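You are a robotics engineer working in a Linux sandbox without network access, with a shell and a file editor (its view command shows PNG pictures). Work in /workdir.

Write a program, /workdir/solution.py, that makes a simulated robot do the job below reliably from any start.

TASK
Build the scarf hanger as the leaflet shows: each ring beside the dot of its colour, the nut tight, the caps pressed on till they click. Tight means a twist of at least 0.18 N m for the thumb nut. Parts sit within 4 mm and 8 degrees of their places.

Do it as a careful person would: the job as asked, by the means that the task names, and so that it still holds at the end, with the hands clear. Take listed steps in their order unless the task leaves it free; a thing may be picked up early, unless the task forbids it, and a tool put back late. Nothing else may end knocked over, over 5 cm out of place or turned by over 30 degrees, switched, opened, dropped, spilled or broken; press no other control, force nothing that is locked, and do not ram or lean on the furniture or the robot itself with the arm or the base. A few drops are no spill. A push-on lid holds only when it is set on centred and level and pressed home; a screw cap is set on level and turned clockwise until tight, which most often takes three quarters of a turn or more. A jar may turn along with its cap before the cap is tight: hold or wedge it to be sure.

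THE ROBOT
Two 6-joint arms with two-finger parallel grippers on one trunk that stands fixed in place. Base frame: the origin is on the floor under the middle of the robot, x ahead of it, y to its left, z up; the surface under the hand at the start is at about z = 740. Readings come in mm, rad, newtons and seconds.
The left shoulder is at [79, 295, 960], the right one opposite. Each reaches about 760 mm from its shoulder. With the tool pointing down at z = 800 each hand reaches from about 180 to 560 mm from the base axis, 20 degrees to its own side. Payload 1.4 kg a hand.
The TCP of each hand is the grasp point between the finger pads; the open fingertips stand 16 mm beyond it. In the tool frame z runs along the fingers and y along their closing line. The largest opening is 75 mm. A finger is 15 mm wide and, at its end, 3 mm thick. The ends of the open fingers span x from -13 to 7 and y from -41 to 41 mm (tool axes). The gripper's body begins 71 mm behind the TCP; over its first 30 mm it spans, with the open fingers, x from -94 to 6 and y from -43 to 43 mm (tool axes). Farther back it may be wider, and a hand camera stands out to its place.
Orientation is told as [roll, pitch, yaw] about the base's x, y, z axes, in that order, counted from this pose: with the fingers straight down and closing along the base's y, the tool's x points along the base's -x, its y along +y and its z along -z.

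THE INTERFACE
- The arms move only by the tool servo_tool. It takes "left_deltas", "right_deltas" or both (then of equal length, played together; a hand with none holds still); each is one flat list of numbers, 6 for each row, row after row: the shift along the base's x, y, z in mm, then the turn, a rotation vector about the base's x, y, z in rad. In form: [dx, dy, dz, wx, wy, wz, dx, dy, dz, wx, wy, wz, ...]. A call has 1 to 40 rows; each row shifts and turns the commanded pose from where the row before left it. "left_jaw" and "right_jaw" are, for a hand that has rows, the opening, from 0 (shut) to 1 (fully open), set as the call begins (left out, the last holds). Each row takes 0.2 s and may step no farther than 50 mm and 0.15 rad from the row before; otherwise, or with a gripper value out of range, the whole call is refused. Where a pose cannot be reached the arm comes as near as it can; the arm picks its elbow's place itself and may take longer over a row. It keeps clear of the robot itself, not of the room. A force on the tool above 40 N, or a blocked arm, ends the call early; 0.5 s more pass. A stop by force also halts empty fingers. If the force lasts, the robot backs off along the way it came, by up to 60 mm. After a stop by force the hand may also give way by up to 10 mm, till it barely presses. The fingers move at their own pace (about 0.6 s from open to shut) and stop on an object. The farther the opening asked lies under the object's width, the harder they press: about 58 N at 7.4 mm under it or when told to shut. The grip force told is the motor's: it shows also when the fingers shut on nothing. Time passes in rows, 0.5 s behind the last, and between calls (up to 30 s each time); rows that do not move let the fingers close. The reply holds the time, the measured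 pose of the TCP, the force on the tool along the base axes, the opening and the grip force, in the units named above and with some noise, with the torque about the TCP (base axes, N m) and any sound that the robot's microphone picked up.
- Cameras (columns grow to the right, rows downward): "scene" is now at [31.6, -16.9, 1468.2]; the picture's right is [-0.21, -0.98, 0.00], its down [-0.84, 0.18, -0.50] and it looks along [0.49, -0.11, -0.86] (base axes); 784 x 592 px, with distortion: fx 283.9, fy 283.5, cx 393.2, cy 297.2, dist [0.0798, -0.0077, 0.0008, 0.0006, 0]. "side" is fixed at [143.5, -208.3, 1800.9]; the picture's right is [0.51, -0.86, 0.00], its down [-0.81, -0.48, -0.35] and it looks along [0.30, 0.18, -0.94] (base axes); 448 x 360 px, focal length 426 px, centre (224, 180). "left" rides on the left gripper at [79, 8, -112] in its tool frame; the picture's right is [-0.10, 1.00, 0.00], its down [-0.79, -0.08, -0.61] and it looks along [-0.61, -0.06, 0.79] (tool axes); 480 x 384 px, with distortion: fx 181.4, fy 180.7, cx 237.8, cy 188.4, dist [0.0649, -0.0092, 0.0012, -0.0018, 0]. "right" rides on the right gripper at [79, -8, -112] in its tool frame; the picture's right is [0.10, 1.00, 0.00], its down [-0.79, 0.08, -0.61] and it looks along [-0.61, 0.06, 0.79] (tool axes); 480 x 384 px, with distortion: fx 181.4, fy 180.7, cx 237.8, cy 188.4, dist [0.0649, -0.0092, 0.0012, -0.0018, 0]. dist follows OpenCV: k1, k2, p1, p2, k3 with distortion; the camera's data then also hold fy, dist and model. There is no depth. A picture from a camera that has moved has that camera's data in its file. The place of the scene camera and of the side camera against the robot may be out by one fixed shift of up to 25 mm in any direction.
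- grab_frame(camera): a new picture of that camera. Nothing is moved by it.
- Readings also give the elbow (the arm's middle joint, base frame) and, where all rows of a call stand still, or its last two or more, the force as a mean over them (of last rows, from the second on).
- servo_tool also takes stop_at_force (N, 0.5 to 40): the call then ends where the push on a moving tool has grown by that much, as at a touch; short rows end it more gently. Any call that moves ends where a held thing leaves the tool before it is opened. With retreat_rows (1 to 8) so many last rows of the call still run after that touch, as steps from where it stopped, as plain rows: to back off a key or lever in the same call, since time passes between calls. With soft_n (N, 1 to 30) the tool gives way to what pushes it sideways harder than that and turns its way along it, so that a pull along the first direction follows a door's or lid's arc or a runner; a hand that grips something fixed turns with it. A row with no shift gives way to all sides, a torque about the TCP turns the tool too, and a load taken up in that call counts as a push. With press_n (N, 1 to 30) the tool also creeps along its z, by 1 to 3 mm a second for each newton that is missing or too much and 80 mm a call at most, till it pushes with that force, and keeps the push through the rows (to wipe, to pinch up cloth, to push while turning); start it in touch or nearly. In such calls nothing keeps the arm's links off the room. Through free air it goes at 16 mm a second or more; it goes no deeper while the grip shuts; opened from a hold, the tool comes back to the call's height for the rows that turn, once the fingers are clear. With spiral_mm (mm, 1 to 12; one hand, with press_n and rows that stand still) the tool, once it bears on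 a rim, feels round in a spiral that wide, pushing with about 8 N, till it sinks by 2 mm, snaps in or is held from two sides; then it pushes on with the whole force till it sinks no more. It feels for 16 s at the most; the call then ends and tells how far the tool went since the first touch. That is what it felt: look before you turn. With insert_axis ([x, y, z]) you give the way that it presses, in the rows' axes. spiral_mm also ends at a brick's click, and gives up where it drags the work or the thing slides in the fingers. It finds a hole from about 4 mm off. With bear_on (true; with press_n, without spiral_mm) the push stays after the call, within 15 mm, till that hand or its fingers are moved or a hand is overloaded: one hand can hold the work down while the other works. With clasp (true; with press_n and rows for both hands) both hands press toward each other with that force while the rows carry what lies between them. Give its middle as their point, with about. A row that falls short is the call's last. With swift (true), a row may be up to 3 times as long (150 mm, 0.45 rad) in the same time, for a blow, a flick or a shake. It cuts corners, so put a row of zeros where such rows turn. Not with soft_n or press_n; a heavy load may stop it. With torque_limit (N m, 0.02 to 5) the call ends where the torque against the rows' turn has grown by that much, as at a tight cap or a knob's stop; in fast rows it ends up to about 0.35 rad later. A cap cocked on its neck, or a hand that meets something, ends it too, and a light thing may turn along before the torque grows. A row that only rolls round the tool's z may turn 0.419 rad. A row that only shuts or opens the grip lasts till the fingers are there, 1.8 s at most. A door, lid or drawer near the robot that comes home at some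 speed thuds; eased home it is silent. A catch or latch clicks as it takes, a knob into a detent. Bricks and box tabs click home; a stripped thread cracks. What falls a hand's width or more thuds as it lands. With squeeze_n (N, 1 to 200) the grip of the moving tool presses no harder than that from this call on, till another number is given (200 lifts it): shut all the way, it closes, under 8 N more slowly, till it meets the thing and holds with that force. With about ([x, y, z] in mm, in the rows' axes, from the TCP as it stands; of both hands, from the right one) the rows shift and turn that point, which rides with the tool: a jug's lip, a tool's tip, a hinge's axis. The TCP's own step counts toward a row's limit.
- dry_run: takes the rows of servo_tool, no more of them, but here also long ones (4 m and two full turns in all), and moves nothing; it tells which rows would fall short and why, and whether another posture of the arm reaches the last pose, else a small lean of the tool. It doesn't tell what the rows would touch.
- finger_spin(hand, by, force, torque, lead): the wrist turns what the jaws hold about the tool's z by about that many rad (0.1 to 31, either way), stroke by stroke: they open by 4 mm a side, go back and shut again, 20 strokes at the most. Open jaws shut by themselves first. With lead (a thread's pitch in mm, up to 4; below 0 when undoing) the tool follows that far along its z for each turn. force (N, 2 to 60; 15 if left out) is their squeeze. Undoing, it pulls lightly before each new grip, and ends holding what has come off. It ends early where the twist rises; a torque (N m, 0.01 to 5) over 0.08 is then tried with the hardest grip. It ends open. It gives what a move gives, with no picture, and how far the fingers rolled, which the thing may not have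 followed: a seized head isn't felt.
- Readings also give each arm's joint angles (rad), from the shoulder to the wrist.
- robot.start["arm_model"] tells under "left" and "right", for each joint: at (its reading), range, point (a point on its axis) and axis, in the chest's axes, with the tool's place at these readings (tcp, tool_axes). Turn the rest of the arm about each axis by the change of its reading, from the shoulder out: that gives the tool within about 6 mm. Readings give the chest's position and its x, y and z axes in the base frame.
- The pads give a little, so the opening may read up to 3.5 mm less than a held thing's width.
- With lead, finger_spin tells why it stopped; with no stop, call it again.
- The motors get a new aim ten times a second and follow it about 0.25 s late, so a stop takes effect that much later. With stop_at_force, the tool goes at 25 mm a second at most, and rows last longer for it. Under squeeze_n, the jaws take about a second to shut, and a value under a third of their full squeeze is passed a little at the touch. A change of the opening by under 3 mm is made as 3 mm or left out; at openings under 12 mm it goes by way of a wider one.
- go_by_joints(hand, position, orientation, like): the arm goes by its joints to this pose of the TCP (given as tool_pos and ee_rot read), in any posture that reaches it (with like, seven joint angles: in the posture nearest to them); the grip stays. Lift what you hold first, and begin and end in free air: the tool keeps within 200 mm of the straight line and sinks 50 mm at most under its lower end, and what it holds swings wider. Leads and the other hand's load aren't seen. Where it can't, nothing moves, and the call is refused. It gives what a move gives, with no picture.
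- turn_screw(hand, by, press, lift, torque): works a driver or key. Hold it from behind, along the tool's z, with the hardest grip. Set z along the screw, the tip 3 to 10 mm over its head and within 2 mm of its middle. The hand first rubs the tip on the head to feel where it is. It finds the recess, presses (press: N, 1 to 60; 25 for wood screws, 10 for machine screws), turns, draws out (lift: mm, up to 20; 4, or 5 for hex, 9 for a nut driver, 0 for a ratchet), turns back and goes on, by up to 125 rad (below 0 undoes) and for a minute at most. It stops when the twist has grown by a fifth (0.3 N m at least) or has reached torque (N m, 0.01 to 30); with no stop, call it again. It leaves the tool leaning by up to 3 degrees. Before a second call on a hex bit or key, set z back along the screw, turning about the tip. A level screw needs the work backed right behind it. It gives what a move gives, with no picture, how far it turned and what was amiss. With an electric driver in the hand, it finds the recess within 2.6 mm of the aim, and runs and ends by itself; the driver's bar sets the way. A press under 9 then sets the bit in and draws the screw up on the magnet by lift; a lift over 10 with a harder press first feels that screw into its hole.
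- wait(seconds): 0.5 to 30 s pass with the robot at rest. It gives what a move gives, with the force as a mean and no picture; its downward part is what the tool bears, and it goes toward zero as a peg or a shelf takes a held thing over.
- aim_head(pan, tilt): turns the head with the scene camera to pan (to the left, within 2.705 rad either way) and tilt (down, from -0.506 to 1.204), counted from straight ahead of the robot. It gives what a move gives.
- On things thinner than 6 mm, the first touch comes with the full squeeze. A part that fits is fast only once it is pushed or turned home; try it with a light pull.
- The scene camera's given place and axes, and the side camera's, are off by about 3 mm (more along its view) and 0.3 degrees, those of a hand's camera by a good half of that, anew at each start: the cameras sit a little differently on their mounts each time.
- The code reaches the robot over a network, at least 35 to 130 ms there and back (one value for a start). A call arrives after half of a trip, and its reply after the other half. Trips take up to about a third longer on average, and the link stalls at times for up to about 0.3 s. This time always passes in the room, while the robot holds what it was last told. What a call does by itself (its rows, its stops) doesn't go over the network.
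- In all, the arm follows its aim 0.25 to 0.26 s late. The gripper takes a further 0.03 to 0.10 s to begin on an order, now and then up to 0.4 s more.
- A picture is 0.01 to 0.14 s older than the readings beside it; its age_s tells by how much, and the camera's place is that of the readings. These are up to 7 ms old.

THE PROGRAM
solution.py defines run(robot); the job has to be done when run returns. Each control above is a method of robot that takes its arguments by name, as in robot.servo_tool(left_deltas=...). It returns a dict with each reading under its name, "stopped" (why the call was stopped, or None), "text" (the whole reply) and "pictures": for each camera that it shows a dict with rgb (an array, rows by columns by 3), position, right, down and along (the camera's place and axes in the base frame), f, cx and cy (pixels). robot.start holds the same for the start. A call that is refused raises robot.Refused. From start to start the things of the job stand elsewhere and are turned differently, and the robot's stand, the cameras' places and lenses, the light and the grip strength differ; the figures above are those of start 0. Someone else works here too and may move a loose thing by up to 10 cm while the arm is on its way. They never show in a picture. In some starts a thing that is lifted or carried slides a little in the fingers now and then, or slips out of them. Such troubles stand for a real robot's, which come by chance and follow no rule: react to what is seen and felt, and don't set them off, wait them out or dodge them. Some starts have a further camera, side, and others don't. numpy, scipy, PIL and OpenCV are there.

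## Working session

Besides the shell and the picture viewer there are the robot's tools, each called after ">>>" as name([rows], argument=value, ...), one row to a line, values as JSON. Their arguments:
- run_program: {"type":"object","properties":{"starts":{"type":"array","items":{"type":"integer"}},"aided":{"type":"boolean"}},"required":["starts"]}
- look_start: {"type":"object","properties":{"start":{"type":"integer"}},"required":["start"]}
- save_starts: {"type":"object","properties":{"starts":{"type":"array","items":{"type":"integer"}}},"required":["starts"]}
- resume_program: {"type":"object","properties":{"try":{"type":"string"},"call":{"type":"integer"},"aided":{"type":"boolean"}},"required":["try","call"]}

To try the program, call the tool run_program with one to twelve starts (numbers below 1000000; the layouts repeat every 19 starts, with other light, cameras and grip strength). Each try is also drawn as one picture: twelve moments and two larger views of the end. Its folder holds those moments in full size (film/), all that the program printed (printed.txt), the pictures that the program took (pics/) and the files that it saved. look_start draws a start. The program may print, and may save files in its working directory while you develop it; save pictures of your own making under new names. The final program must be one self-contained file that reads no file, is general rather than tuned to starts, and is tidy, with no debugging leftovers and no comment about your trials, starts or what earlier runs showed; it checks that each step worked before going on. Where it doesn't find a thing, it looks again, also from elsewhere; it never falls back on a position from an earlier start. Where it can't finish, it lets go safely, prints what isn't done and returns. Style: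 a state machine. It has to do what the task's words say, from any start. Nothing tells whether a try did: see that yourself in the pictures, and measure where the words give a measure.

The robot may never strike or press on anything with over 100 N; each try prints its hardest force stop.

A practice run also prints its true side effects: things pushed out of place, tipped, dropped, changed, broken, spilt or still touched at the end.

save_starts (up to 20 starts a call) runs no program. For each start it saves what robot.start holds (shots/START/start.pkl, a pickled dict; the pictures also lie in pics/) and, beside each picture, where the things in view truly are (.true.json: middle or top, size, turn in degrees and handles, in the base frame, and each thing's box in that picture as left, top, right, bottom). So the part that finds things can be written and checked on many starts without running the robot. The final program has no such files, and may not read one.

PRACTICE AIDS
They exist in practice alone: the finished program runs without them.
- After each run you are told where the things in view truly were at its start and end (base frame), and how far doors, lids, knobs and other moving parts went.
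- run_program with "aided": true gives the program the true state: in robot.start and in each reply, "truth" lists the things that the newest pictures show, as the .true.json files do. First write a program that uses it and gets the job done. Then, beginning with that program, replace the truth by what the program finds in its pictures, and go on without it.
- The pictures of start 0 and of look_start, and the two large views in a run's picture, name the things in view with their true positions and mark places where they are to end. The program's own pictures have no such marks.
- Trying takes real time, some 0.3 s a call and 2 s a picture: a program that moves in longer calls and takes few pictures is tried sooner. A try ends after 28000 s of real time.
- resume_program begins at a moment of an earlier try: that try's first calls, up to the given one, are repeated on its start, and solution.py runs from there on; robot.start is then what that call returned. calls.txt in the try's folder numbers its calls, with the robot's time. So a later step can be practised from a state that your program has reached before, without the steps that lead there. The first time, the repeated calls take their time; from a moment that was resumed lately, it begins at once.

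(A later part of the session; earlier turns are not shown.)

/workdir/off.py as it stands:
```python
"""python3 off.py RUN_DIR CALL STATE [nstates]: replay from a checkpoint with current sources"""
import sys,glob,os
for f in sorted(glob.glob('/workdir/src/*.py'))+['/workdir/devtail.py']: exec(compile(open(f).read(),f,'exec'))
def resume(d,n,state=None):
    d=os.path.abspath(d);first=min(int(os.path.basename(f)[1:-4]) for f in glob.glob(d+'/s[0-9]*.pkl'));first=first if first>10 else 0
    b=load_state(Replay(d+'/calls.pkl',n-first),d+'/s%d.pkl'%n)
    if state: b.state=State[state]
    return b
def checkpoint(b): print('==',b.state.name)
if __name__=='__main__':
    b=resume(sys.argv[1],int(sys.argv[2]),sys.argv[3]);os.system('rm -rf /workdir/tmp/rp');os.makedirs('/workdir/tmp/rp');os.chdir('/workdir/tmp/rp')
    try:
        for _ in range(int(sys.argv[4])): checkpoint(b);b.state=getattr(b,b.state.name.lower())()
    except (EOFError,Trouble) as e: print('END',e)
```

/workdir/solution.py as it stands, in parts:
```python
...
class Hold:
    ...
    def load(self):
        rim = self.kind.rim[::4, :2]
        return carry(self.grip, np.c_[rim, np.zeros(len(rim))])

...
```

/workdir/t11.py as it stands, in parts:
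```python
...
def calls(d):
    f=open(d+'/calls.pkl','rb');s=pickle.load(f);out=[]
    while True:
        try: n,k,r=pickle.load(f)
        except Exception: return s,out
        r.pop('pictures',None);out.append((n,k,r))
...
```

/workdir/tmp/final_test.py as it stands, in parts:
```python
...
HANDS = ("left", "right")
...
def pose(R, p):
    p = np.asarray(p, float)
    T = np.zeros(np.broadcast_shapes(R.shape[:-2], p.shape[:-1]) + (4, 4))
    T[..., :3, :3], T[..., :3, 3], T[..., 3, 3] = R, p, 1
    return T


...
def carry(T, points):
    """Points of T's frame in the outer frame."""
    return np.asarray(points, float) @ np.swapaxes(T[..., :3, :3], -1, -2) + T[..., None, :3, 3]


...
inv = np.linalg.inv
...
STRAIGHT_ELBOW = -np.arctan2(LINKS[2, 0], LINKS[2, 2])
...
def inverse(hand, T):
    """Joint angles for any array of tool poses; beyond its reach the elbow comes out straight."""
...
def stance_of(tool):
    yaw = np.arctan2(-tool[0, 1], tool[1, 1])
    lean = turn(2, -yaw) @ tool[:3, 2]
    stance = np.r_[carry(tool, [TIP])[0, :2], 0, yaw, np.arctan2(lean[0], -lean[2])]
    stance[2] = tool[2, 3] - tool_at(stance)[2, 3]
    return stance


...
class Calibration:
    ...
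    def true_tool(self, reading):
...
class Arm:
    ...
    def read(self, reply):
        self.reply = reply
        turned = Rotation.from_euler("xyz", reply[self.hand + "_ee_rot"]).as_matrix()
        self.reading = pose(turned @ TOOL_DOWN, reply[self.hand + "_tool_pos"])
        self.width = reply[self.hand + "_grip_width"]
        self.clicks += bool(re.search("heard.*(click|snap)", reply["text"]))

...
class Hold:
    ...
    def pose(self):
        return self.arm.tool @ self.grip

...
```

```bash
cd /workdir; python3 - <<'E'
import cv2,numpy as np
d='runs/033_start117/pics/'
ims=[cv2.resize(cv2.imread(d+n+'_right.png')[60:220,200:330],None,fx=5,fy=5,interpolation=cv2.INTER_CUBIC) for n in('560','562')]
cv2.imwrite('tmp/a.png',np.hstack(ims))
E
grep -n "PEG_TOP\|TAB_FOOT" src/c_things.py | head -5; sed -n '/^def forward/,$p' src/a_geom.py; sed -n 555,566p runs/033_start117/calls.txt | cut -c1-200
```

```text
6:BAR_TOP, TAB_FOOT, PEG_TOP, STUD_TOP = 11.0, 7.4, 19.1, 30.6
62:    wall, tab = (0, 11, 2.8, 1.5), (TAB_FOOT, 11, 0, 0)
def forward(hand, joints):
    """The tool's pose and the ends of the links, for any array of joint angles."""
    R, p, ends = np.eye(3), ARM_BASE[hand], []
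    for i, axis in enumerate(JOINT_AXES):
        R = R @ turn(axis, joints[..., i])
        p = p + R @ LINKS[i]
        ends.append(p)
    return pose(R @ TOOL_DOWN, p), np.stack(ends, -2)


def inverse(hand, T):
    """Joint angles for any array of tool poses; beyond its reach the elbow comes out straight."""
    wrist = T[..., :3, 3] + T[..., :3, :3] @ LINKS[5] - ARM_BASE[hand]
    swing = np.arctan2(wrist[..., 1], wrist[..., 0])
    M = turn(2, -swing) @ T[..., :3, :3] @ TOOL_DOWN
    pitch = np.arctan2(M[..., 0, 2], M[..., 2, 2])
    out = np.hypot(wrist[..., 0], wrist[..., 1]) - LINKS[0, 0] - LINKS[3, 2] * np.sin(pitch)
    up = wrist[..., 2] - LINKS[3, 2] * np.cos(pitch)
    upper, fore, span = norm(LINKS[1]), norm(LINKS[2]), np.hypot(out, up)
    shoulder = np.arctan2(out, up) - np.arccos(np.clip((upper**2 + span**2 - fore**2) / (2 * upper * span), -1, 1))
    elbow = np.arccos(np.clip((span**2 - upper**2 - fore**2) / (2 * upper * fore), -1, 1))
    elbow = elbow + STRAIGHT_ELBOW
    return np.stack([swing, shoulder, elbow, pitch - shoulder - elbow,
                     np.arcsin(np.clip(-M[..., 1, 2], -1, 1)), np.arctan2(M[..., 1, 0], M[..., 1, 1])], -1)


def joint_room(joints):
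    """How far the joints are from their nearest limit, or the arm from the end of its reach."""
    reach = 0.8 * np.maximum(joints[..., 2] - STRAIGHT_ELBOW, 0) ** 2 - 0.05
    return np.minimum(np.minimum(joints - JOINT_LOW, JOINT_HIGH - joints).min(-1), reach)


def body_room(hand, points):
    """How far each set of a hand's points keeps from the robot's deck and from the foot of its arm."""
    deck = np.max([points[..., 0] - 178, np.abs(points[..., 1]) - 498, points[..., 2] - 883], 0)
    return np.minimum(deck, norm(points[..., :2] - ARM_BASE[hand][:2], axis=-1) - 78).min(-1)


# A stance is (x, y, height, yaw, pitch): where the fingertips are, how high above the table they end,
# and how the hand is turned about the vertical and leans about its closing line, which stays level.
TIP = np.array([0.5, 0.0, 13.0])


def tool_at(stance):
    x, y, height, yaw, pitch = np.moveaxis(np.asarray(stance, float), -1, 0)
    R = turn(2, yaw) @ turn(1, -pitch) @ TOOL_DOWN
    z = TABLE + height + 3.0 * np.cos(pitch) + 4.5 * np.abs(np.sin(pitch))
    return pose(R, np.stack([x, y, z], -1) - R @ TIP)


def stance_of(tool):
    yaw = np.arctan2(-tool[0, 1], tool[1, 1])
    lean = turn(2, -yaw) @ tool[:3, 2]
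    stance = np.r_[carry(tool, [TIP])[0, :2], 0, yaw, np.arctan2(lean[0], -lean[2])]
    stance[2] = tool[2, 3] - tool_at(stance)[2, 3]
    return stance


def at_height(stance, height):
    stance = np.array(stance, float)
    stance[..., 2] = height
    return stance


# The hand's shape in the tool's frame; a finger's y counts from its pad.
FINGER = np.array([[-3, 0, 15.5], [4, 0, 15.5], [-3, 3, 15.5], [4, 3, 15.5], [-10, 0, 7], [6, 0, 7], [-10, 4.5, 7],
                   [6, 4.5, 7], [-24, 7, -9], [6, 7, -9], [-42, 18, -30], [8, 18, -30], [-60, 0, -50],
                   [9, 27, -56], [-90, 27, -66]])
BODY = np.array([(x, y * half, z) for z, half, xs in ((-70, 45, (-95, -44, 9)), (-100, 38, (-92, -44, 4)),
                                                      (-130, 34, (-78, -44, -10)), (-160, 36, (-80, -44, -8)))
                 for x in xs for y in (-1, 0, 1)])
CAMERA_BOX = np.array([(x, y, z) for x, z in ((60, -110), (97, -97), (112, -117), (80, -145)) for y in (-26, 0, 26)])
PALM = np.vstack([BODY, CAMERA_BOX])
FINGER_EDGE = np.array([[-25.6, 37.72, -8.92], [-19.6, 37.41, -1.92], [-13.6, 37.3, 5.08], [-8.6, 37.37, 11.08],
                        [-3.6, 37.81, 17.08], [4.46, 38.8, 18.12], [5.4, 40.91, 14.26], [5.4, 41.97, 8.07],
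                        [5.4, 43.07, 1.89], [5.4, 44.15, -4.3]])
FINGER_EDGE_NORMALS = np.array([[0, -1, 0]] * 5 + [[0.8, 0, 0.6]] + [[0, 0.9, 0.4]] * 4)
MIRROR = np.array([1, -1, 1])
WIDE_OPEN = 75.0


# The far end of the forearm, the wrist, and its motor that sticks out, from the middle of the wrist.
WRIST = np.array([(92, y, z) for y, z in ((-30, 0), (30, 0), (-20, -24), (20, -24), (0, 30))]
                 + [(x, y, z) for x, z in ((45, -30), (0, 0), (30, 74)) for y in (-40, 0, 40)])


def fingers(width):
    finger = FINGER + (0, width / 2, 0)
    return np.array([finger, finger * MIRROR])
```

View /workdir/tmp/a.png

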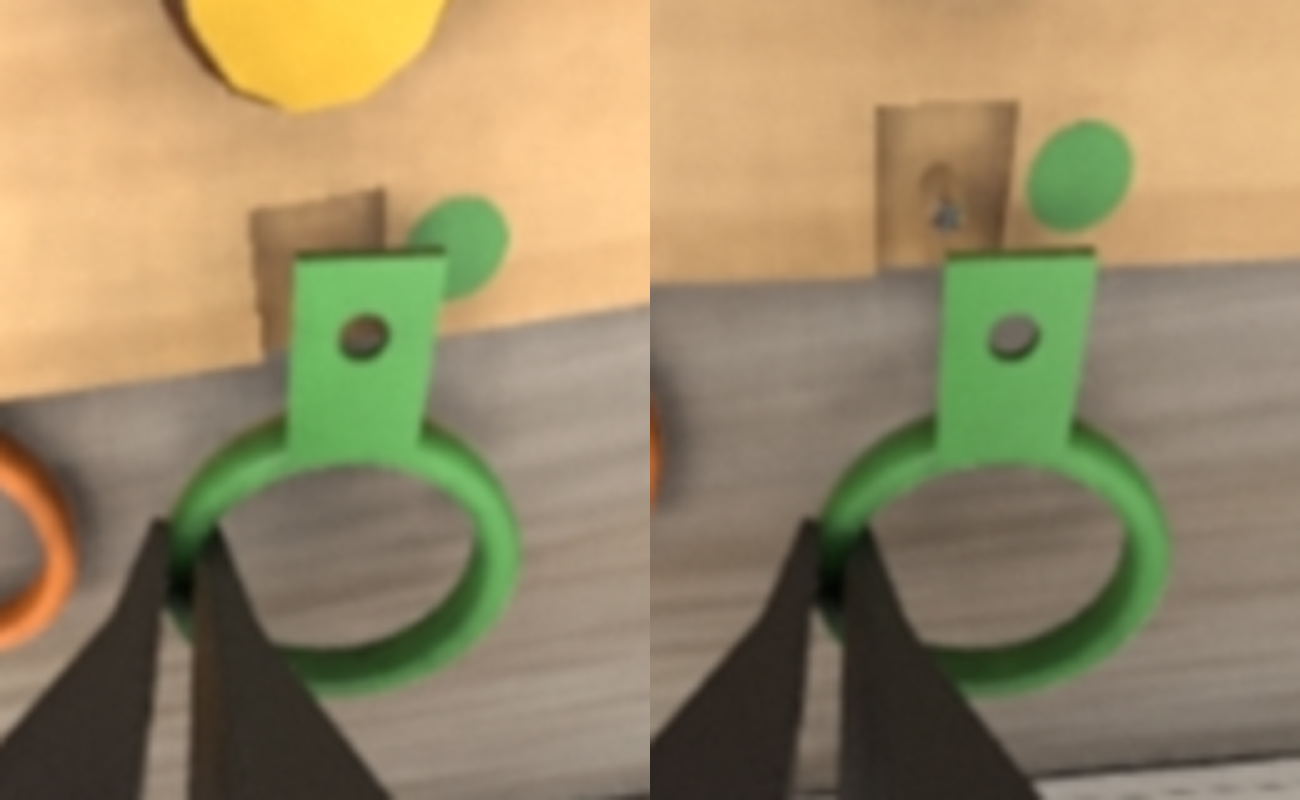

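```bash
cd /workdir; wc -l runs/033_start117/calls.txt; sed -n 511,522p runs/033_start117/calls.txt | cut -c1-160; python3 - <<'E'
import pickle,numpy as np
f=open('runs/033_start117/calls.pkl','rb');pickle.load(f);C={}
for n in range(1,521):
    nm,k,r=pickle.load(f)
    if n>=514: C[n]=(nm,k);print(n,r.get('right_torque'),r.get('right_joint angles'),r.get('right_elbow'))
np.set_printoptions(precision=3,suppress=True,linewidth=200)
print(np.reshape(C[516][1]['right_deltas'],(-1,6)));print(np.cumsum(np.reshape(C[519][1]['right_deltas'],(-1,6)),0))
open('solution.py','w').write('''import numpy as np
C=%r
def run(robot):
    def show(r,tag):
        s=robot.grab_frame(camera='scene');robot.grab_frame(camera='right')
        print(tag,r['right_tool_pos'],r['right_ft_force'],[(t['name'][-4:],t['centre']) for t in s['truth'] if t['name'] in('hanger bar','hanger ring','leaflet')],[t for t in s['truth'] if t['name']=='hanger bar'] if tag==0 else '')
    show(robot.start,0)
    show(robot.servo_tool(**C[516][1]),516)
    show(robot.servo_tool(**C[518][1]),518)
    d=C[519][1]['right_deltas']
    for i in range(0,len(d),24): show(robot.servo_tool(right_deltas=d[i:i+24]),i//6)
'''%{n:C[n] for n in (516,518,519)})
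E
```

```text
536 runs/033_start117/calls.txt
511 1009.2 s servo_tool
512 1009.2 s grab_frame
513 1010.7 s servo_tool
514 1016.9 s servo_tool
515 1017.0 s grab_frame
516 1019.0 s servo_tool
517 1019.0 s grab_frame
518 1021.0 s servo_tool
519 1027.4 s servo_tool
520 1029.8 s servo_tool
521 1030.9 s servo_tool
522 1032.1 s servo_tool
514 [0.0, 0.02, 0.0] [0.422, 1.183, 0.0, 0.756, 1.203, 1.663, 0.752] [301.0, -191.9, 1060.3]
515 None None None
516 [-0.01, 0.07, 0.02] [0.428, 1.295, 0.0, 0.546, 1.299, 1.655, 0.628] [309.1, -186.1, 1032.2]
517 None None None
518 [-0.01, 0.02, -0.02] [0.426, 1.318, 0.0, 0.435, 1.412, 1.655, 0.628] [310.9, -186.0, 1026.2]
519 [0.03, 0.1, 0.04] [-0.18, 0.658, 0.0, 1.784, 0.852, 1.696, 1.567] [238.2, -332.0, 1168.9]
520 [-0.07, -0.03, -0.07] [-0.182, 0.686, 0.0, 1.77, 0.803, 1.698, 1.573] [243.9, -334.0, 1164.1]
[[ 1.7    4.3   -0.6    0.01   0.009  0.078]
 [ 1.8    4.2   -0.5    0.01   0.009  0.078]
 [-0.     0.    -0.     0.    -0.    -0.   ]
 [-0.     0.    -0.     0.    -0.    -0.   ]
 [ 3.7   -6.8   -0.2   -0.012 -0.007 -0.026]
 [ 0.     0.     0.     0.     0.     0.   ]]
[[  -3.       0.2      1.2      0.012    0.018    0.007]
 [  -3.       0.2      1.2      0.012    0.018    0.007]
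 [  -7.8    -13.7      0.8      0.006    0.015   -0.075]
 [ -12.5    -27.6      0.4      0.       0.012   -0.156]
 [ -17.1    -41.3      0.1     -0.006    0.01    -0.237]
 [ -21.7    -55.      -0.2     -0.013    0.007   -0.319]
 [ -26.2    -68.6     -0.5     -0.019    0.005   -0.4  ]
 [ -30.6    -82.2     -0.8     -0.025    0.003   -0.481]
 [ -35.     -95.7     -1.      -0.032    0.002   -0.563]
 [ -39.4   -109.2     -1.3     -0.038    0.      -0.644]
 [ -43.7   -122.6     -1.5     -0.045   -0.001   -0.725]
 [ -48.    -136.      -1.7     -0.051   -0.002   -0.807]
 [ -52.2   -149.4     -1.9     -0.058   -0.003   -0.888]
 [ -56.3   -162.7     -2.      -0.064   -0.003   -0.969]
 [ -60.4   -176.      -2.2     -0.07    -0.004   -1.051]
 [ -64.5   -189.3     -2.4     -0.077   -0.004   -1.132]
 [ -68.5   -202.5     -2.5     -0.083   -0.003   -1.213]
 [ -72.4   -215.7     -2.6     -0.089   -0.003   -1.295]
 [ -76.2   -229.      -2.7     -0.096   -0.002   -1.376]
 [ -80.    -242.2     -2.8     -0.102   -0.001   -1.457]
 [ -83.8   -255.4     -2.9     -0.108    0.      -1.539]
 [ -83.8   -255.4     -2.9     -0.108    0.      -1.539]
 [ -83.9   -255.4    -12.8     -0.108    0.      -1.539]
 [ -83.7   -248.6    -22.4     -0.092   -0.001   -1.514]
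 [ -83.7   -248.6    -22.4     -0.092   -0.001   -1.514]
 [ -83.7   -248.6    -22.4     -0.092   -0.001   -1.514]
 [ -84.    -255.4    -22.8     -0.108    0.      -1.539]
 [ -84.    -255.4    -22.8     -0.108    0.      -1.539]
 [ -84.    -255.4    -22.8     -0.108    0.      -1.539]]
```

>>> resume_program(try="runs/033_start117", call=515, aided=true)

```text
start 117: the program ran to its end; ended at 1032 s after 32 calls; force stops 0; side effects: hanger ring green is still touched; picture: runs/034_start117/film.png
truly, at the start (base frame, mm): hanger bar middle [497.0, -48.0, 755.0], turned 113.0 degrees; hanger ring middle [586.0, -444.0, 746.0], turned -151.0 degrees; hanger ring middle [671.0, -344.0, 746.0], turned -98.0 degrees; hanger ring middle [443.0, -344.0, 746.0], turned 2.0 degrees; hanger ring middle [459.0, -489.0, 746.0], turned -123.0 degrees; hanger ring middle [563.0, -303.0, 746.0], turned -89.0 degrees; hanger hook middle [494.0, 357.0, 746.0], turned 6.0 degrees; clamp disc middle [636.0, 277.0, 744.0], turned 119.0 degrees; thumb nut middle [582.0, 246.0, 746.0], turned 92.0 degrees; ring cap middle [405.0, 237.0, 747.0], turned -98.0 degrees; ring cap middle [443.0, 178.0, 747.0], turned 104.0 degrees; ring cap middle [461.0, 252.0, 747.0], turned -88.0 degrees; ring cap middle [388.0, 299.0, 747.0], turned 87.0 degrees; ring cap middle [384.0, 364.0, 747.0], turned 90.0 degrees; red tape gun middle [274.0, 534.0, 769.0], turned 10.0 degrees; rolled undercap middle [260.0, -675.0, 775.0], turned -90.0 degrees
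truly, at the end (base frame, mm): hanger bar middle [409.0, -120.0, 756.0], turned 78.0 degrees; hanger ring middle [433.0, -282.0, 746.0], turned 82.0 degrees; hanger ring middle [448.0, -209.0, 745.0], turned 76.0 degrees; hanger ring middle [447.0, -329.0, 778.0], turned 0.0 degrees; hanger ring middle [459.0, -489.0, 746.0], turned -123.0 degrees; hanger ring middle [563.0, -303.0, 746.0], turned -89.0 degrees; hanger hook middle [349.0, -107.0, 746.0], turned 78.0 degrees; clamp disc middle [392.0, -116.0, 756.0], turned 107.0 degrees; thumb nut middle [391.0, -116.0, 766.0], turned 34.0 degrees; ring cap middle [405.0, 237.0, 747.0], turned -98.0 degrees; ring cap middle [443.0, 178.0, 747.0], turned 104.0 degrees; ring cap middle [461.0, 252.0, 747.0], turned -88.0 degrees; ring cap middle [388.0, 299.0, 747.0], turned 87.0 degrees; ring cap middle [384.0, 364.0, 747.0], turned 90.0 degrees; red tape gun middle [274.0, 534.0, 769.0], turned 10.0 degrees; brown carton right wall middle [240.0, 760.0, 744.0], turned to 2.0 degrees (shut 90.0, open 0.0)
truly, parts that move: brown carton right wall turns from 90 (shut) to 0 (open) degrees: 2 at the start, 2 to 2 on the way, 2 at the end
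0, -55.0, 888.0])] 
518 [495.0, -89.8, 796.0] [-0.2, 0.1, 0.2] [(' bar', [432.0, -50.0, 756.0]), ('ring', [471.0, -212.0, 746.0]), ('ring', [479.0, -134.0, 746.0]), ('ring', [491.0, -54.0, 799.0]), ('ring', [459.0, -489.0, 746.0]), ('ring', [563.0, -303.0, 746.0]), ('flet', [687.0, -55.0, 888.0])] 
0 [493.3, -115.3, 806.3] [-4.8, -2.3, -0.4] [(' bar', [432.0, -50.0, 756.0]), ('ring', [471.0, -212.0, 746.0]), ('ring', [479.0, -134.0, 746.0]), ('ring', [429.0, -106.0, 770.0]), ('ring', [459.0, -489.0, 746.0]), ('ring', [563.0, -303.0, 746.0]), ('flet', [687.0, -55.0, 888.0])] [{'name': 'hanger bar', 'centre': [432.0, -50.0, 756.0], 'size': [400.0, 75.0, 31.0], 'yaw': 84.0, 'tilt': 0, 'foot_top_z': [740.0, 771.0]}]
4 [491.0, -157.3, 822.7] [-1.9, 1.2, 4.2] [(' bar', [420.0, -83.0, 756.0]), ('ring', [451.0, -245.0, 746.0]), ('ring', [463.0, -170.0, 745.0]), ('ring', [405.0, -151.0, 759.0]), ('ring', [459.0, -489.0, 746.0]), ('ring', [563.0, -303.0, 746.0]), ('flet', [687.0, -55.0, 888.0])] 
8 [447.8, -212.1, 807.8] [-2.3, -0.4, -0.2] [(' bar', [409.0, -120.0, 756.0]), ('ring', [433.0, -282.0, 746.0]), ('ring', [448.0, -209.0, 745.0]), ('ring', [403.0, -197.0, 762.0]), ('ring', [459.0, -489.0, 746.0]), ('ring', [563.0, -303.0, 746.0])] 
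12 [430.2, -266.7, 804.2] [-1.8, 0.9, -0.4] [(' bar', [409.0, -120.0, 756.0]), ('ring', [433.0, -282.0, 746.0]), ('ring', [448.0, -209.0, 745.0]), ('ring', [440.0, -252.0, 784.0]), ('ring', [459.0, -489.0, 746.0]), ('ring', [563.0, -303.0, 746.0])] 
16 [421.9, -318.5, 807.4] [2.9, 0.2, -1.5] [(' bar', [409.0, -120.0, 756.0]), ('ring', [433.0, -282.0, 746.0]), ('ring', [448.0, -209.0, 745.0]), ('ring', [448.0, -315.0, 795.0]), ('ring', [459.0, -489.0, 746.0]), ('ring', [563.0, -303.0, 746.0])] 
20 [420.4, -326.6, 789.3] [-0.6, -0.4, 1.0] [(' bar', [409.0, -120.0, 756.0]), ('ring', [433.0, -282.0, 746.0]), ('ring', [448.0, -209.0, 745.0]), ('ring', [447.0, -327.0, 778.0]), ('ring', [459.0, -489.0, 746.0]), ('ring', [563.0, -303.0, 746.0])] 
24 [420.7, -329.9, 789.2] [0.4, -0.1, -0.6] [(' bar', [409.0, -120.0, 756.0]), ('ring', [433.0, -282.0, 746.0]), ('ring', [448.0, -209.0, 745.0]), ('ring', [447.0, -329.0, 778.0]), ('ring', [459.0, -489.0, 746.0]), ('ring', [563.0, -303.0, 746.0])] 
28 [420.7, -329.9, 789.2] [-0.4, 0.2, 0.3] [(' bar', [409.0, -120.0, 756.0]), ('ring', [433.0, -282.0, 746.0]), ('ring', [448.0, -209.0, 745.0]), ('ring', [447.0, -329.0, 778.0]), ('ring', [459.0, -489.0, 746.0]), ('ring', [563.0, -303.0, 746.0])]
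```

```bash
cd /workdir; cut -c1-260 runs/034_start117/printed.txt | head -4; ls runs/034_start117/pics/*.png | tr '\n' ' '; sed -n '/^ARM_BASE/,/^def forward/p' src/a_geom.py;  grep -n "JOINT_LOW\|STRAIGHT_ELBOW\|LINKS =" src/a_geom.py | head; python3 - <<'E'
import cv2,numpy as np,glob
fs=sorted(glob.glob('runs/034_start117/pics/*_scene.png'))[-11:][:6];fr=sorted(glob.glob('runs/034_start117/pics/*_right.png'))[-11:][:6]
print(fs,fr)
a=[cv2.resize(cv2.imread(f)[150:400,330:600],(420,390),interpolation=cv2.INTER_CUBIC) for f in fs[2:6]]
b=[cv2.resize(cv2.imread(f),(420,336)) for f in fr[2:6]]
cv2.imwrite('tmp/a.png',np.vstack([np.hstack(a),np.hstack(b)]))
E
```

```text
0 [494.3, -89.4, 784.7] [-1.2, -0.3, -0.4] [(' bar', [432.0, -50.0, 756.0]), ('ring', [471.0, -212.0, 746.0]), ('ring', [479.0, -134.0, 746.0]), ('ring', [485.0, -56.0, 770.0]), ('ring', [459.0, -489.0, 746.0]), ('ring', [563.0, -303.0, 746.0]), ('flet', [687.
516 [499.7, -86.8, 778.0] [5.1, 2.2, -0.2] [(' bar', [432.0, -50.0, 756.0]), ('ring', [471.0, -212.0, 746.0]), ('ring', [479.0, -134.0, 746.0]), ('ring', [496.0, -50.0, 775.0]), ('ring', [459.0, -489.0, 746.0]), ('ring', [563.0, -303.0, 746.0]), ('flet', [687.
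518 [495.0, -89.8, 796.0] [-0.2, 0.1, 0.2] [(' bar', [432.0, -50.0, 756.0]), ('ring', [471.0, -212.0, 746.0]), ('ring', [479.0, -134.0, 746.0]), ('ring', [491.0, -54.0, 799.0]), ('ring', [459.0, -489.0, 746.0]), ('ring', [563.0, -303.0, 746.0]), ('flet', [687.
0 [493.3, -115.3, 806.3] [-4.8, -2.3, -0.4] [(' bar', [432.0, -50.0, 756.0]), ('ring', [471.0, -212.0, 746.0]), ('ring', [479.0, -134.0, 746.0]), ('ring', [429.0, -106.0, 770.0]), ('ring', [459.0, -489.0, 746.0]), ('ring', [563.0, -303.0, 746.0]), ('flet', [68
runs/034_start117/pics/565_right.png runs/034_start117/pics/566_scene.png runs/034_start117/pics/567_right.png runs/034_start117/pics/569_scene.png runs/034_start117/pics/570_right.png runs/034_start117/pics/572_scene.png runs/034_start117/pics/573_right.png runs/034_start117/pics/575_scene.png runs/034_start117/pics/576_right.png runs/034_start117/pics/578_scene.png runs/034_start117/pics/579_right.png runs/034_start117/pics/581_scene.png runs/034_start117/pics/582_right.png runs/034_start117/pics/584_scene.png runs/034_start117/pics/585_right.png runs/034_start117/pics/587_scene.png runs/034_start117/pics/588_right.png runs/034_start117/pics/590_scene.png runs/034_start117/pics/591_right.png runs/034_start117/pics/593_scene.png runs/034_start117/pics/594_right.png runs/034_start117/pics/596_scene.png runs/034_start117/pics/597_right.png ARM_BASE = {"left": np.array([60.0, 300.0, 960.0]), "right": np.array([60.0, -300.0, 960.0])}
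LINKS = np.array([[20, 0, 0], [0, 0, 264], [245, 0, 60], [0, 0, -74], [0, 0, 0], [-44, 0, -166.3]])
JOINT_AXES = (2, 1, 1, 1, 0, 2)
STRAIGHT_ELBOW = -np.arctan2(LINKS[2, 0], LINKS[2, 2])
JOINT_LOW = np.array([-2.0, -1.0, -1.5, -3.0, -1.4, -1.95])
JOINT_HIGH = np.array([2.0, 1.9, 1.38, -0.12, 1.4, 1.95])


def forward(hand, joints):
112:LINKS = np.array([[20, 0, 0], [0, 0, 264], [245, 0, 60], [0, 0, -74], [0, 0, 0], [-44, 0, -166.3]])
114:STRAIGHT_ELBOW = -np.arctan2(LINKS[2, 0], LINKS[2, 2])
115:JOINT_LOW = np.array([-2.0, -1.0, -1.5, -3.0, -1.4, -1.95])
140:    elbow = elbow + STRAIGHT_ELBOW
147:    reach = 0.8 * np.maximum(joints[..., 2] - STRAIGHT_ELBOW, 0) ** 2 - 0.05
148:    return np.minimum(np.minimum(joints - JOINT_LOW, JOINT_HIGH - joints).min(-1), reach)
['runs/034_start117/pics/566_scene.png', 'runs/034_start117/pics/569_scene.png', 'runs/034_start117/pics/572_scene.png', 'runs/034_start117/pics/575_scene.png', 'runs/034_start117/pics/578_scene.png', 'runs/034_start117/pics/581_scene.png'] ['runs/034_start117/pics/567_right.png', 'runs/034_start117/pics/570_right.png', 'runs/034_start117/pics/573_right.png', 'runs/034_start117/pics/576_right.png', 'runs/034_start117/pics/579_right.png', 'runs/034_start117/pics/582_right.png']
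```

View /workdir/tmp/a.png

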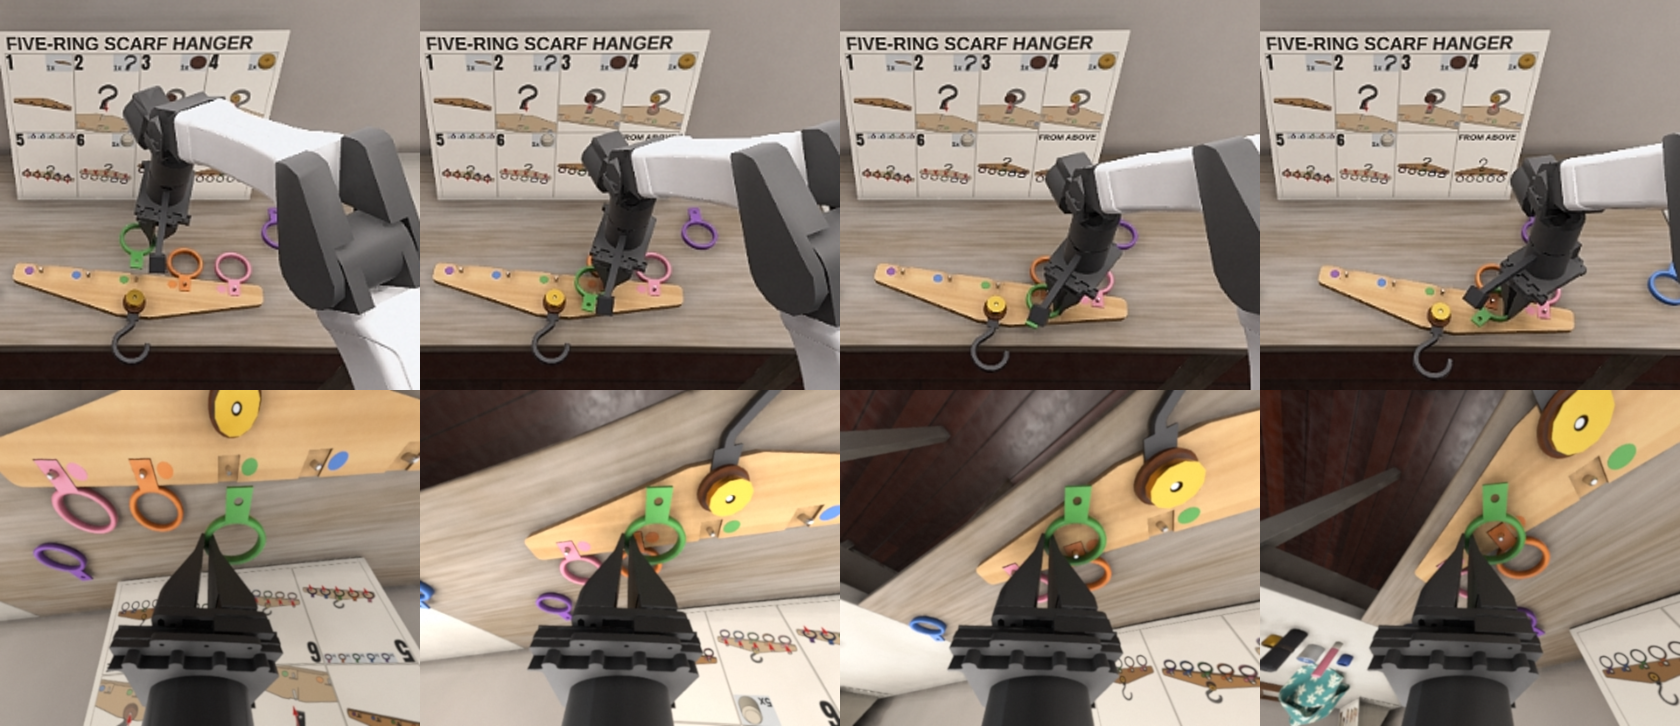

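```bash
cd /workdir; cat runs/034_start117/pics/576_right.json | head -c 900; echo; cat runs/034_start117/calls.txt | tail -34 | head -16; cat > t66.py <<'E'
exec(open('/workdir/off.py').read().split("if __name__")[0])
import json
b=resume('runs/033_start117',513);arm=b.arms[1];print(arm.calibration.values)
for n in (567,570,573,576,579,582,585,588,591):
    j=json.load(open('runs/034_start117/pics/%d_right.json'%n))
    C=pose(np.array([j['right'],j['down'],j['along']]).T,j['position']);T=C@inv(arm.calibration.mount)
    q=inverse('right',T)
    print(n,T[:3,3],'stance',stance_of(T),'q',q,'el',q[2]-STRAIGHT_ELBOW,'true ring by calib',carry(arm.calibration.true_tool(T)@b.hold.grip,[b.hold.kind.middle])[0])
E
python3 t66.py
```

```text
{"position": [412.7, -87.1, 915.8], "right": [0.2594, 0.964, -0.0591], "down": [0.7443, -0.1606, 0.6483], "along": [0.6154, -0.212, -0.7592], "f": 181.4, "cx": 237.8, "cy": 188.4, "fy": 180.7, "dist": [0.0649, -0.0092, 0.0012, -0.0018, 0], "model": "radial", "age_s": 0.032}
514 1016.9 s servo_tool
515 1017.0 s grab_frame
516 1017.0 s grab_frame
517 1017.1 s grab_frame
518 1018.9 s servo_tool
519 1018.9 s grab_frame
520 1019.0 s grab_frame
521 1020.4 s servo_tool
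522 1020.4 s grab_frame
523 1020.5 s grab_frame
524 1021.8 s servo_tool
525 1021.9 s grab_frame
526 1022.0 s grab_frame
527 1023.3 s servo_tool
528 1023.4 s grab_frame
529 1023.4 s grab_frame
[  0.01  -0.02  -0.02  -0.09  -0.    -0.03 -17.59 -12.57   1.74   0.01   0.    -0.    -0.2   -0.22  -1.73  -0.     0.     0.  ]
567 [493.86 -89.39 784.69] stance [493.89 -90.33  28.4   -0.33   0.06] q [ 0.42  1.18 -0.81 -0.37 -0.09 -0.75] el 0.5239710611529477 true ring by calib [498.37 -60.89 764.4 ]
570 [498.76 -87.34 776.56] stance [498.53 -88.32  20.39  -0.2    0.04] q [ 0.43  1.31 -1.02 -0.27 -0.08 -0.63] el 0.3066274380510756 true ring by calib [498.72 -59.46 754.89]
573 [494.03 -90.81 793.08] stance [493.43 -91.96  37.03  -0.2    0.01] q [ 0.42  1.33 -1.14 -0.15 -0.08 -0.63] el 0.1939109838219395 true ring by calib [493.24 -63.42 770.47]
576 [ 492.11 -115.87  809.02] stance [ 492.07 -116.63   52.77   -0.36    0.06] q [ 0.37  1.07 -0.69 -0.39 -0.08 -0.73] el 0.6448644925940755 true ring by calib [498.32 -88.32 789.49]
579 [ 490.52 -156.99  824.76] stance [ 491.34 -157.32   68.33   -0.68    0.1 ] q [ 0.27  0.84 -0.33 -0.59 -0.07 -0.95] el 0.9991536738676745 true ring by calib [ 508.57 -132.3   810.76]
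582 [ 448.08 -211.45  808.01] stance [ 447.19 -211.94   51.85   -1.      0.03] q [ 0.15  0.75 -0.08 -0.61 -0.06 -1.15] el 1.2525179005644205 true ring by calib [ 473.84 -194.33  790.89]
585 [ 427.58 -266.43  802.7 ] stance [ 426.34 -267.08   46.41   -1.33    0.07] q [ 0.01  0.65  0.11 -0.67 -0.09 -1.34] el 1.4393760258273418 true ring by calib [ 460.88 -260.06  785.6 ]
588 [ 421.27 -317.21  806.94] stance [ 420.08 -317.85   50.53   -1.66    0.1 ] q [-0.12  0.59  0.19 -0.7  -0.1  -1.53] el 1.52395593998662 true ring by calib [ 459.2  -323.08  791.49]
591 [ 420.   -325.48  789.37] stance [ 418.85 -326.07   32.96   -1.72    0.1 ] q [-0.15  0.61  0.23 -0.76 -0.1  -1.57] el 1.562398890984885 true ring by calib [ 458.74 -333.72  774.3 ]
```

```bash
cd /workdir; python3 - <<'E'
s=open('solution.py').read();C=s.split('\n')[1]
open('solution.py','w').write('import numpy as np\n'+C+'''
def run(robot):
    def show(r,tag):
        s=robot.grab_frame(camera='scene')
        print(tag,r['right_tool_pos'],r['right_ee_rot'],r['right_joint angles'],r['right_ft_force'],r['right_torque'],[(t['centre'],t['tilt']) for t in s['truth'] if t['name']=='hanger ring' and t['centre'][2]>750])
    show(robot.start,0)
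    show(robot.servo_tool(**C[516][1]),516)
    show(robot.wait(seconds=3),'w')
    show(robot.servo_tool(**C[518][1]),518)
    show(robot.wait(seconds=3),'w')
    d=C[519][1]['right_deltas']
    for i in range(0,48,6):
        show(robot.servo_tool(right_deltas=d[i:i+6]),i//6)
        if i in(12,18,30): show(robot.wait(seconds=3),'w')
    print('-'*1500)
''')
E
```

```text
(no output)
```

>>> resume_program(try="runs/033_start117", call=515, aided=true)

```text
start 117: the program ran to its end; ended at 1045 s after 31 calls; force stops 0; side effects: hanger ring green is still touched; picture: runs/035_start117/film.png
truly, at the start (base frame, mm): hanger bar middle [497.0, -48.0, 755.0], turned 113.0 degrees; hanger ring middle [586.0, -444.0, 746.0], turned -151.0 degrees; hanger ring middle [671.0, -344.0, 746.0], turned -98.0 degrees; hanger ring middle [443.0, -344.0, 746.0], turned 2.0 degrees; hanger ring middle [459.0, -489.0, 746.0], turned -123.0 degrees; hanger ring middle [563.0, -303.0, 746.0], turned -89.0 degrees; hanger hook middle [494.0, 357.0, 746.0], turned 6.0 degrees; clamp disc middle [636.0, 277.0, 744.0], turned 119.0 degrees; thumb nut middle [582.0, 246.0, 746.0], turned 92.0 degrees; ring cap middle [405.0, 237.0, 747.0], turned -98.0 degrees; ring cap middle [443.0, 178.0, 747.0], turned 104.0 degrees; ring cap middle [461.0, 252.0, 747.0], turned -88.0 degrees; ring cap middle [388.0, 299.0, 747.0], turned 87.0 degrees; ring cap middle [384.0, 364.0, 747.0], turned 90.0 degrees; red tape gun middle [274.0, 534.0, 769.0], turned 10.0 degrees; rolled undercap middle [260.0, -675.0, 775.0], turned -90.0 degrees
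truly, at the end (base frame, mm): hanger bar middle [432.0, -50.0, 756.0], turned 84.0 degrees; hanger ring middle [471.0, -212.0, 746.0], turned 84.0 degrees; hanger ring middle [479.0, -134.0, 746.0], turned 84.0 degrees; hanger ring middle [474.0, -142.0, 787.0], turned 57.0 degrees; hanger ring middle [459.0, -489.0, 746.0], turned -123.0 degrees; hanger ring middle [563.0, -303.0, 746.0], turned -89.0 degrees; hanger hook middle [371.0, -43.0, 746.0], turned 84.0 degrees; clamp disc middle [414.0, -48.0, 756.0], turned 113.0 degrees; thumb nut middle [414.0, -48.0, 766.0], turned 39.0 degrees; ring cap middle [405.0, 237.0, 747.0], turned -98.0 degrees; ring cap middle [443.0, 178.0, 747.0], turned 104.0 degrees; ring cap middle [461.0, 252.0, 747.0], turned -88.0 degrees; ring cap middle [388.0, 299.0, 747.0], turned 87.0 degrees; ring cap middle [384.0, 364.0, 747.0], turned 90.0 degrees; red tape gun middle [274.0, 534.0, 769.0], turned 10.0 degrees; leaflet middle [687.0, -55.0, 888.0], turned -90.0 degrees
truly, parts that move: brown carton right wall turns from 90 (shut) to 0 (open) degrees: 2 at the start, 2 to 2 on the way, 2 at the end
782.0], 2)]
w [487.4, -116.8, 803.5] [-0.079, -0.037, -0.356] [0.372, 1.091, 0.0, 0.869, 1.208, 1.653, 0.73] [-3.7, -1.7, -0.1] [0.05, -0.02, 0.01] [([481.0, -84.0, 788.0], 2)]
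4 [479.6, -131.1, 797.6] [-0.089, -0.026, -0.436] [0.346, 1.04, 0.0, 0.991, 1.154, 1.653, 0.785] [0.4, 0.6, -1.6] [-0.01, 0.01, 0.04] [([476.0, -99.0, 782.0], 2)]
5 [478.7, -142.8, 800.7] [-0.082, -0.045, -0.515] [0.319, 0.984, 0.0, 1.084, 1.105, 1.658, 0.838] [3.6, 0.8, -0.8] [0.0, -0.01, -0.02] [([479.0, -110.0, 786.0], 2)]
w [478.5, -142.7, 800.5] [-0.082, -0.044, -0.515] [0.319, 0.984, 0.0, 1.082, 1.107, 1.658, 0.838] [0.9, 0.6, 0.3] [0.0, 0.02, 0.04] [([479.0, -111.0, 786.0], 2)]
6 [473.1, -156.6, 799.0] [-0.093, -0.047, -0.6] [0.291, 0.944, 0.0, 1.166, 1.075, 1.665, 0.897] [-2.7, -0.4, -0.4] [-0.08, -0.01, -0.01] [([477.0, -125.0, 785.0], 2)]
7 [468.2, -171.9, 800.5] [-0.094, -0.051, -0.685] [0.258, 0.897, 0.0, 1.25, 1.042, 1.667, 0.946] [-4.1, -0.4, 0.4] [0.0, -0.02, -0.03] [([474.0, -142.0, 787.0], 2)]
------------------------------------------------------------------------------------------------------------------------------------------------------------------------------------------------------------------------------------------------------------------------------------------------------------------------------------------------------------------------------------------------------------------------------------------------------------------------------------------------------------------------------------------------------------------------------------------------------------------------------------------------------------------------------------------------------------------------------------------------------------------------------------------------------------------------------------------------------------------------------------------------------------------------------------------------------------------------------------------------------------------------------------------------------------------------------------------------------------------------------------------------------------------------------------------------------------------------------------------------------------------------------------------------------------------------------------------------------------------------------------------------------------------------------------------------------------------------------------------------------------------------------------------------------------
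```

```bash
cd /workdir; cut -c1-260 runs/035_start117/printed.txt | head -20
```

```text
0 [494.3, -89.4, 784.9] [-0.068, -0.063, -0.328] [0.422, 1.183, 0.0, 0.756, 1.203, 1.663, 0.752] [-1.0, -0.1, -0.7] [0.01, -0.01, 0.02] [([485.0, -56.0, 770.0], 2)]
516 [500.3, -85.7, 779.5] [-0.073, -0.049, -0.199] [0.429, 1.299, 0.0, 0.552, 1.297, 1.658, 0.632] [3.7, 2.9, 0.8] [0.0, 0.04, -0.01] [([489.0, -52.0, 770.0], 3)]
w [498.9, -86.8, 776.8] [-0.077, -0.042, -0.201] [0.429, 1.299, 0.0, 0.565, 1.29, 1.658, 0.632] [1.8, 1.1, 0.1] [0.03, 0.04, 0.03] [([478.0, -58.0, 759.0], 0)]
518 [497.4, -88.8, 795.3] [-0.087, -0.03, -0.201] [0.428, 1.319, 0.0, 0.452, 1.398, 1.658, 0.63] [4.9, 2.1, -0.1] [-0.03, 0.03, 0.02] [([481.0, -58.0, 785.0], 2)]
w [495.7, -89.6, 791.9] [-0.093, -0.023, -0.201] [0.426, 1.318, 0.0, 0.469, 1.391, 1.658, 0.63] [5.2, 2.6, -0.7] [0.01, 0.03, 0.05] [([465.0, -66.0, 772.0], 1)]
0 [495.9, -89.2, 800.2] [-0.079, -0.014, -0.202] [0.422, 1.326, 0.0, 0.417, 1.433, 1.642, 0.627] [3.5, 0.3, 0.3] [-0.07, 0.04, -0.02] [([472.0, -62.0, 785.0], 1)]
1 [495.0, -89.5, 794.0] [-0.084, -0.009, -0.202] [0.422, 1.337, 0.0, 0.422, 1.424, 1.644, 0.627] [4.9, 2.8, -2.4] [0.02, 0.0, -0.01] [([456.0, -69.0, 772.0], 2)]
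2 [497.2, -101.5, 807.8] [-0.058, -0.047, -0.272] [0.396, 1.164, 0.0, 0.707, 1.271, 1.646, 0.67] [-1.5, -0.6, 0.5] [0.05, -0.03, 0.03] [([434.0, -93.0, 771.0], 2)]
w [493.4, -102.9, 810.4] [-0.066, -0.037, -0.277] [0.394, 1.152, 0.0, 0.721, 1.281, 1.646, 0.674] [-6.2, -2.3, -0.2] [-0.03, 0.04, 0.02] [([481.0, -72.0, 794.0], 3)]
3 [487.3, -117.3, 803.0] [-0.079, -0.037, -0.356] [0.372, 1.091, 0.0, 0.873, 1.206, 1.655, 0.73] [1.7, 1.0, -0.2] [0.0, -0.01, -0.02] [([473.0, -87.0, 782.0], 2)]
w [487.4, -116.8, 803.5] [-0.079, -0.037, -0.356] [0.372, 1.091, 0.0, 0.869, 1.208, 1.653, 0.73] [-3.7, -1.7, -0.1] [0.05, -0.02, 0.01] [([481.0, -84.0, 788.0], 2)]
4 [479.6, -131.1, 797.6] [-0.089, -0.026, -0.436] [0.346, 1.04, 0.0, 0.991, 1.154, 1.653, 0.785] [0.4, 0.6, -1.6] [-0.01, 0.01, 0.04] [([476.0, -99.0, 782.0], 2)]
5 [478.7, -142.8, 800.7] [-0.082, -0.045, -0.515] [0.319, 0.984, 0.0, 1.084, 1.105, 1.658, 0.838] [3.6, 0.8, -0.8] [0.0, -0.01, -0.02] [([479.0, -110.0, 786.0], 2)]
w [478.5, -142.7, 800.5] [-0.082, -0.044, -0.515] [0.319, 0.984, 0.0, 1.082, 1.107, 1.658, 0.838] [0.9, 0.6, 0.3] [0.0, 0.02, 0.04] [([479.0, -111.0, 786.0], 2)]
6 [473.1, -156.6, 799.0] [-0.093, -0.047, -0.6] [0.291, 0.944, 0.0, 1.166, 1.075, 1.665, 0.897] [-2.7, -0.4, -0.4] [-0.08, -0.01, -0.01] [([477.0, -125.0, 785.0], 2)]
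7 [468.2, -171.9, 800.5] [-0.094, -0.051, -0.685] [0.258, 0.897, 0.0, 1.25, 1.042, 1.667, 0.946] [-4.1, -0.4, 0.4] [0.0, -0.02, -0.03] [([474.0, -142.0, 787.0], 2)]
--------------------------------------------------------------------------------------------------------------------------------------------------------------------------------------------------------------------------------------------------------------------
```

```bash
cd /workdir; cat > t67.py <<'E'
exec(open('/workdir/off.py').read().split("if __name__")[0])
for d in sorted(sum((glob.glob('runs/%s_start*'%r) for r in sys.argv[1:]),[])):
    L=open(d+'/printed.txt').read().split('\n');st=[(int(l.split()[1]),l.split()[2]) for l in L if l.startswith('== ')]
    f=open(d+'/calls.pkl','rb');pickle.load(f);n=0;ev={}
    while True:
        try: nm,k,r=pickle.load(f)
        except EOFError: break
        n+=1
        for h in HANDS:
            if h+'_deltas' in k:
                el=r[h+'_joint angles'][3]-.24
                if el<0.5:
                    s=[x for x in st if x[0]<n][-1];ev[s]=min(ev.get(s,9),el)
    print(d[5:],' '.join('%s@%d:%.2f'%(s[1][:4],s[0],e) for s,e in ev.items()))
E
python3 t67.py 030 031 032 033
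```

```text
030_start57 
030_start58 MOUN@343:0.49
030_start59 PICK@496:0.48
030_start60 MOUN@434:0.29 RECO@438:0.16 MOUN@464:0.29 RECO@468:0.15 MOUN@493:0.05 RECO@508:0.04 PICK@551:0.45
030_start61 
030_start63 CALI@5:0.49 MOUN@142:0.12 PICK@234:0.42 PICK@299:0.47 TIGH@338:0.45 PICK@726:0.40 PICK@730:0.41 PICK@734:0.43 PICK@738:0.40 PICK@742:0.42 PICK@746:0.41 PICK@750:0.41 PICK@754:0.41 PICK@758:0.39 PICK@762:0.41 PICK@766:0.38
030_start65 LAY@516:0.48 RECO@520:0.48 RECO@578:0.50 RECO@665:0.49
030_start68 PICK@38:0.49 MOUN@101:0.26 PICK@198:0.49 MOUN@253:0.44 PICK@385:0.27 PICK@447:0.35 PICK@835:0.48 PICK@931:0.47
030_start69 CALI@23:0.50 PICK@349:0.49 MOUN@482:0.48
030_start71 MOUN@340:0.28
030_start72 MOUN@734:0.34
030_start75 MOUN@606:0.28 PICK@863:0.47
031_start76 CALI@23:0.48
031_start77 
031_start78 
031_start79 
031_start80 
031_start81 PICK@117:0.44 MOUN@468:0.50 PICK@515:0.41
031_start82 CALI@13:0.49 CALI@31:0.47 TIGH@293:0.40 PICK@480:0.42 PICK@539:0.47 PICK@567:0.42
031_start83 
031_start84 PICK@367:0.49
031_start85 CALI@22:0.49
031_start86 
031_start87 PICK@318:0.30
032_start101 TIGH@303:0.42 PICK@529:0.42 PICK@591:0.50 PICK@616:0.46
032_start105 
032_start88 PICK@397:0.48
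032_start89 
032_start90 MOUN@353:0.49
032_start91 
032_start92 
032_start93 
032_start94 MOUN@769:0.47
032_start95 
032_start98 
032_start99 
033_start106 PICK@327:0.26 PICK@388:0.33 PICK@708:0.41 PICK@764:0.40
033_start107 PICK@373:0.49 MOUN@510:0.49
033_start110 CALI@22:0.49
033_start112 
033_start113 
033_start114 
033_start117 MOUN@513:0.31 RECO@517:0.20
033_start118 PICK@304:0.44
033_start120 PICK@407:0.45 PICK@468:0.46 PICK@493:0.38 PICK@519:0.40
033_start122 
033_start124 
033_start143 
```

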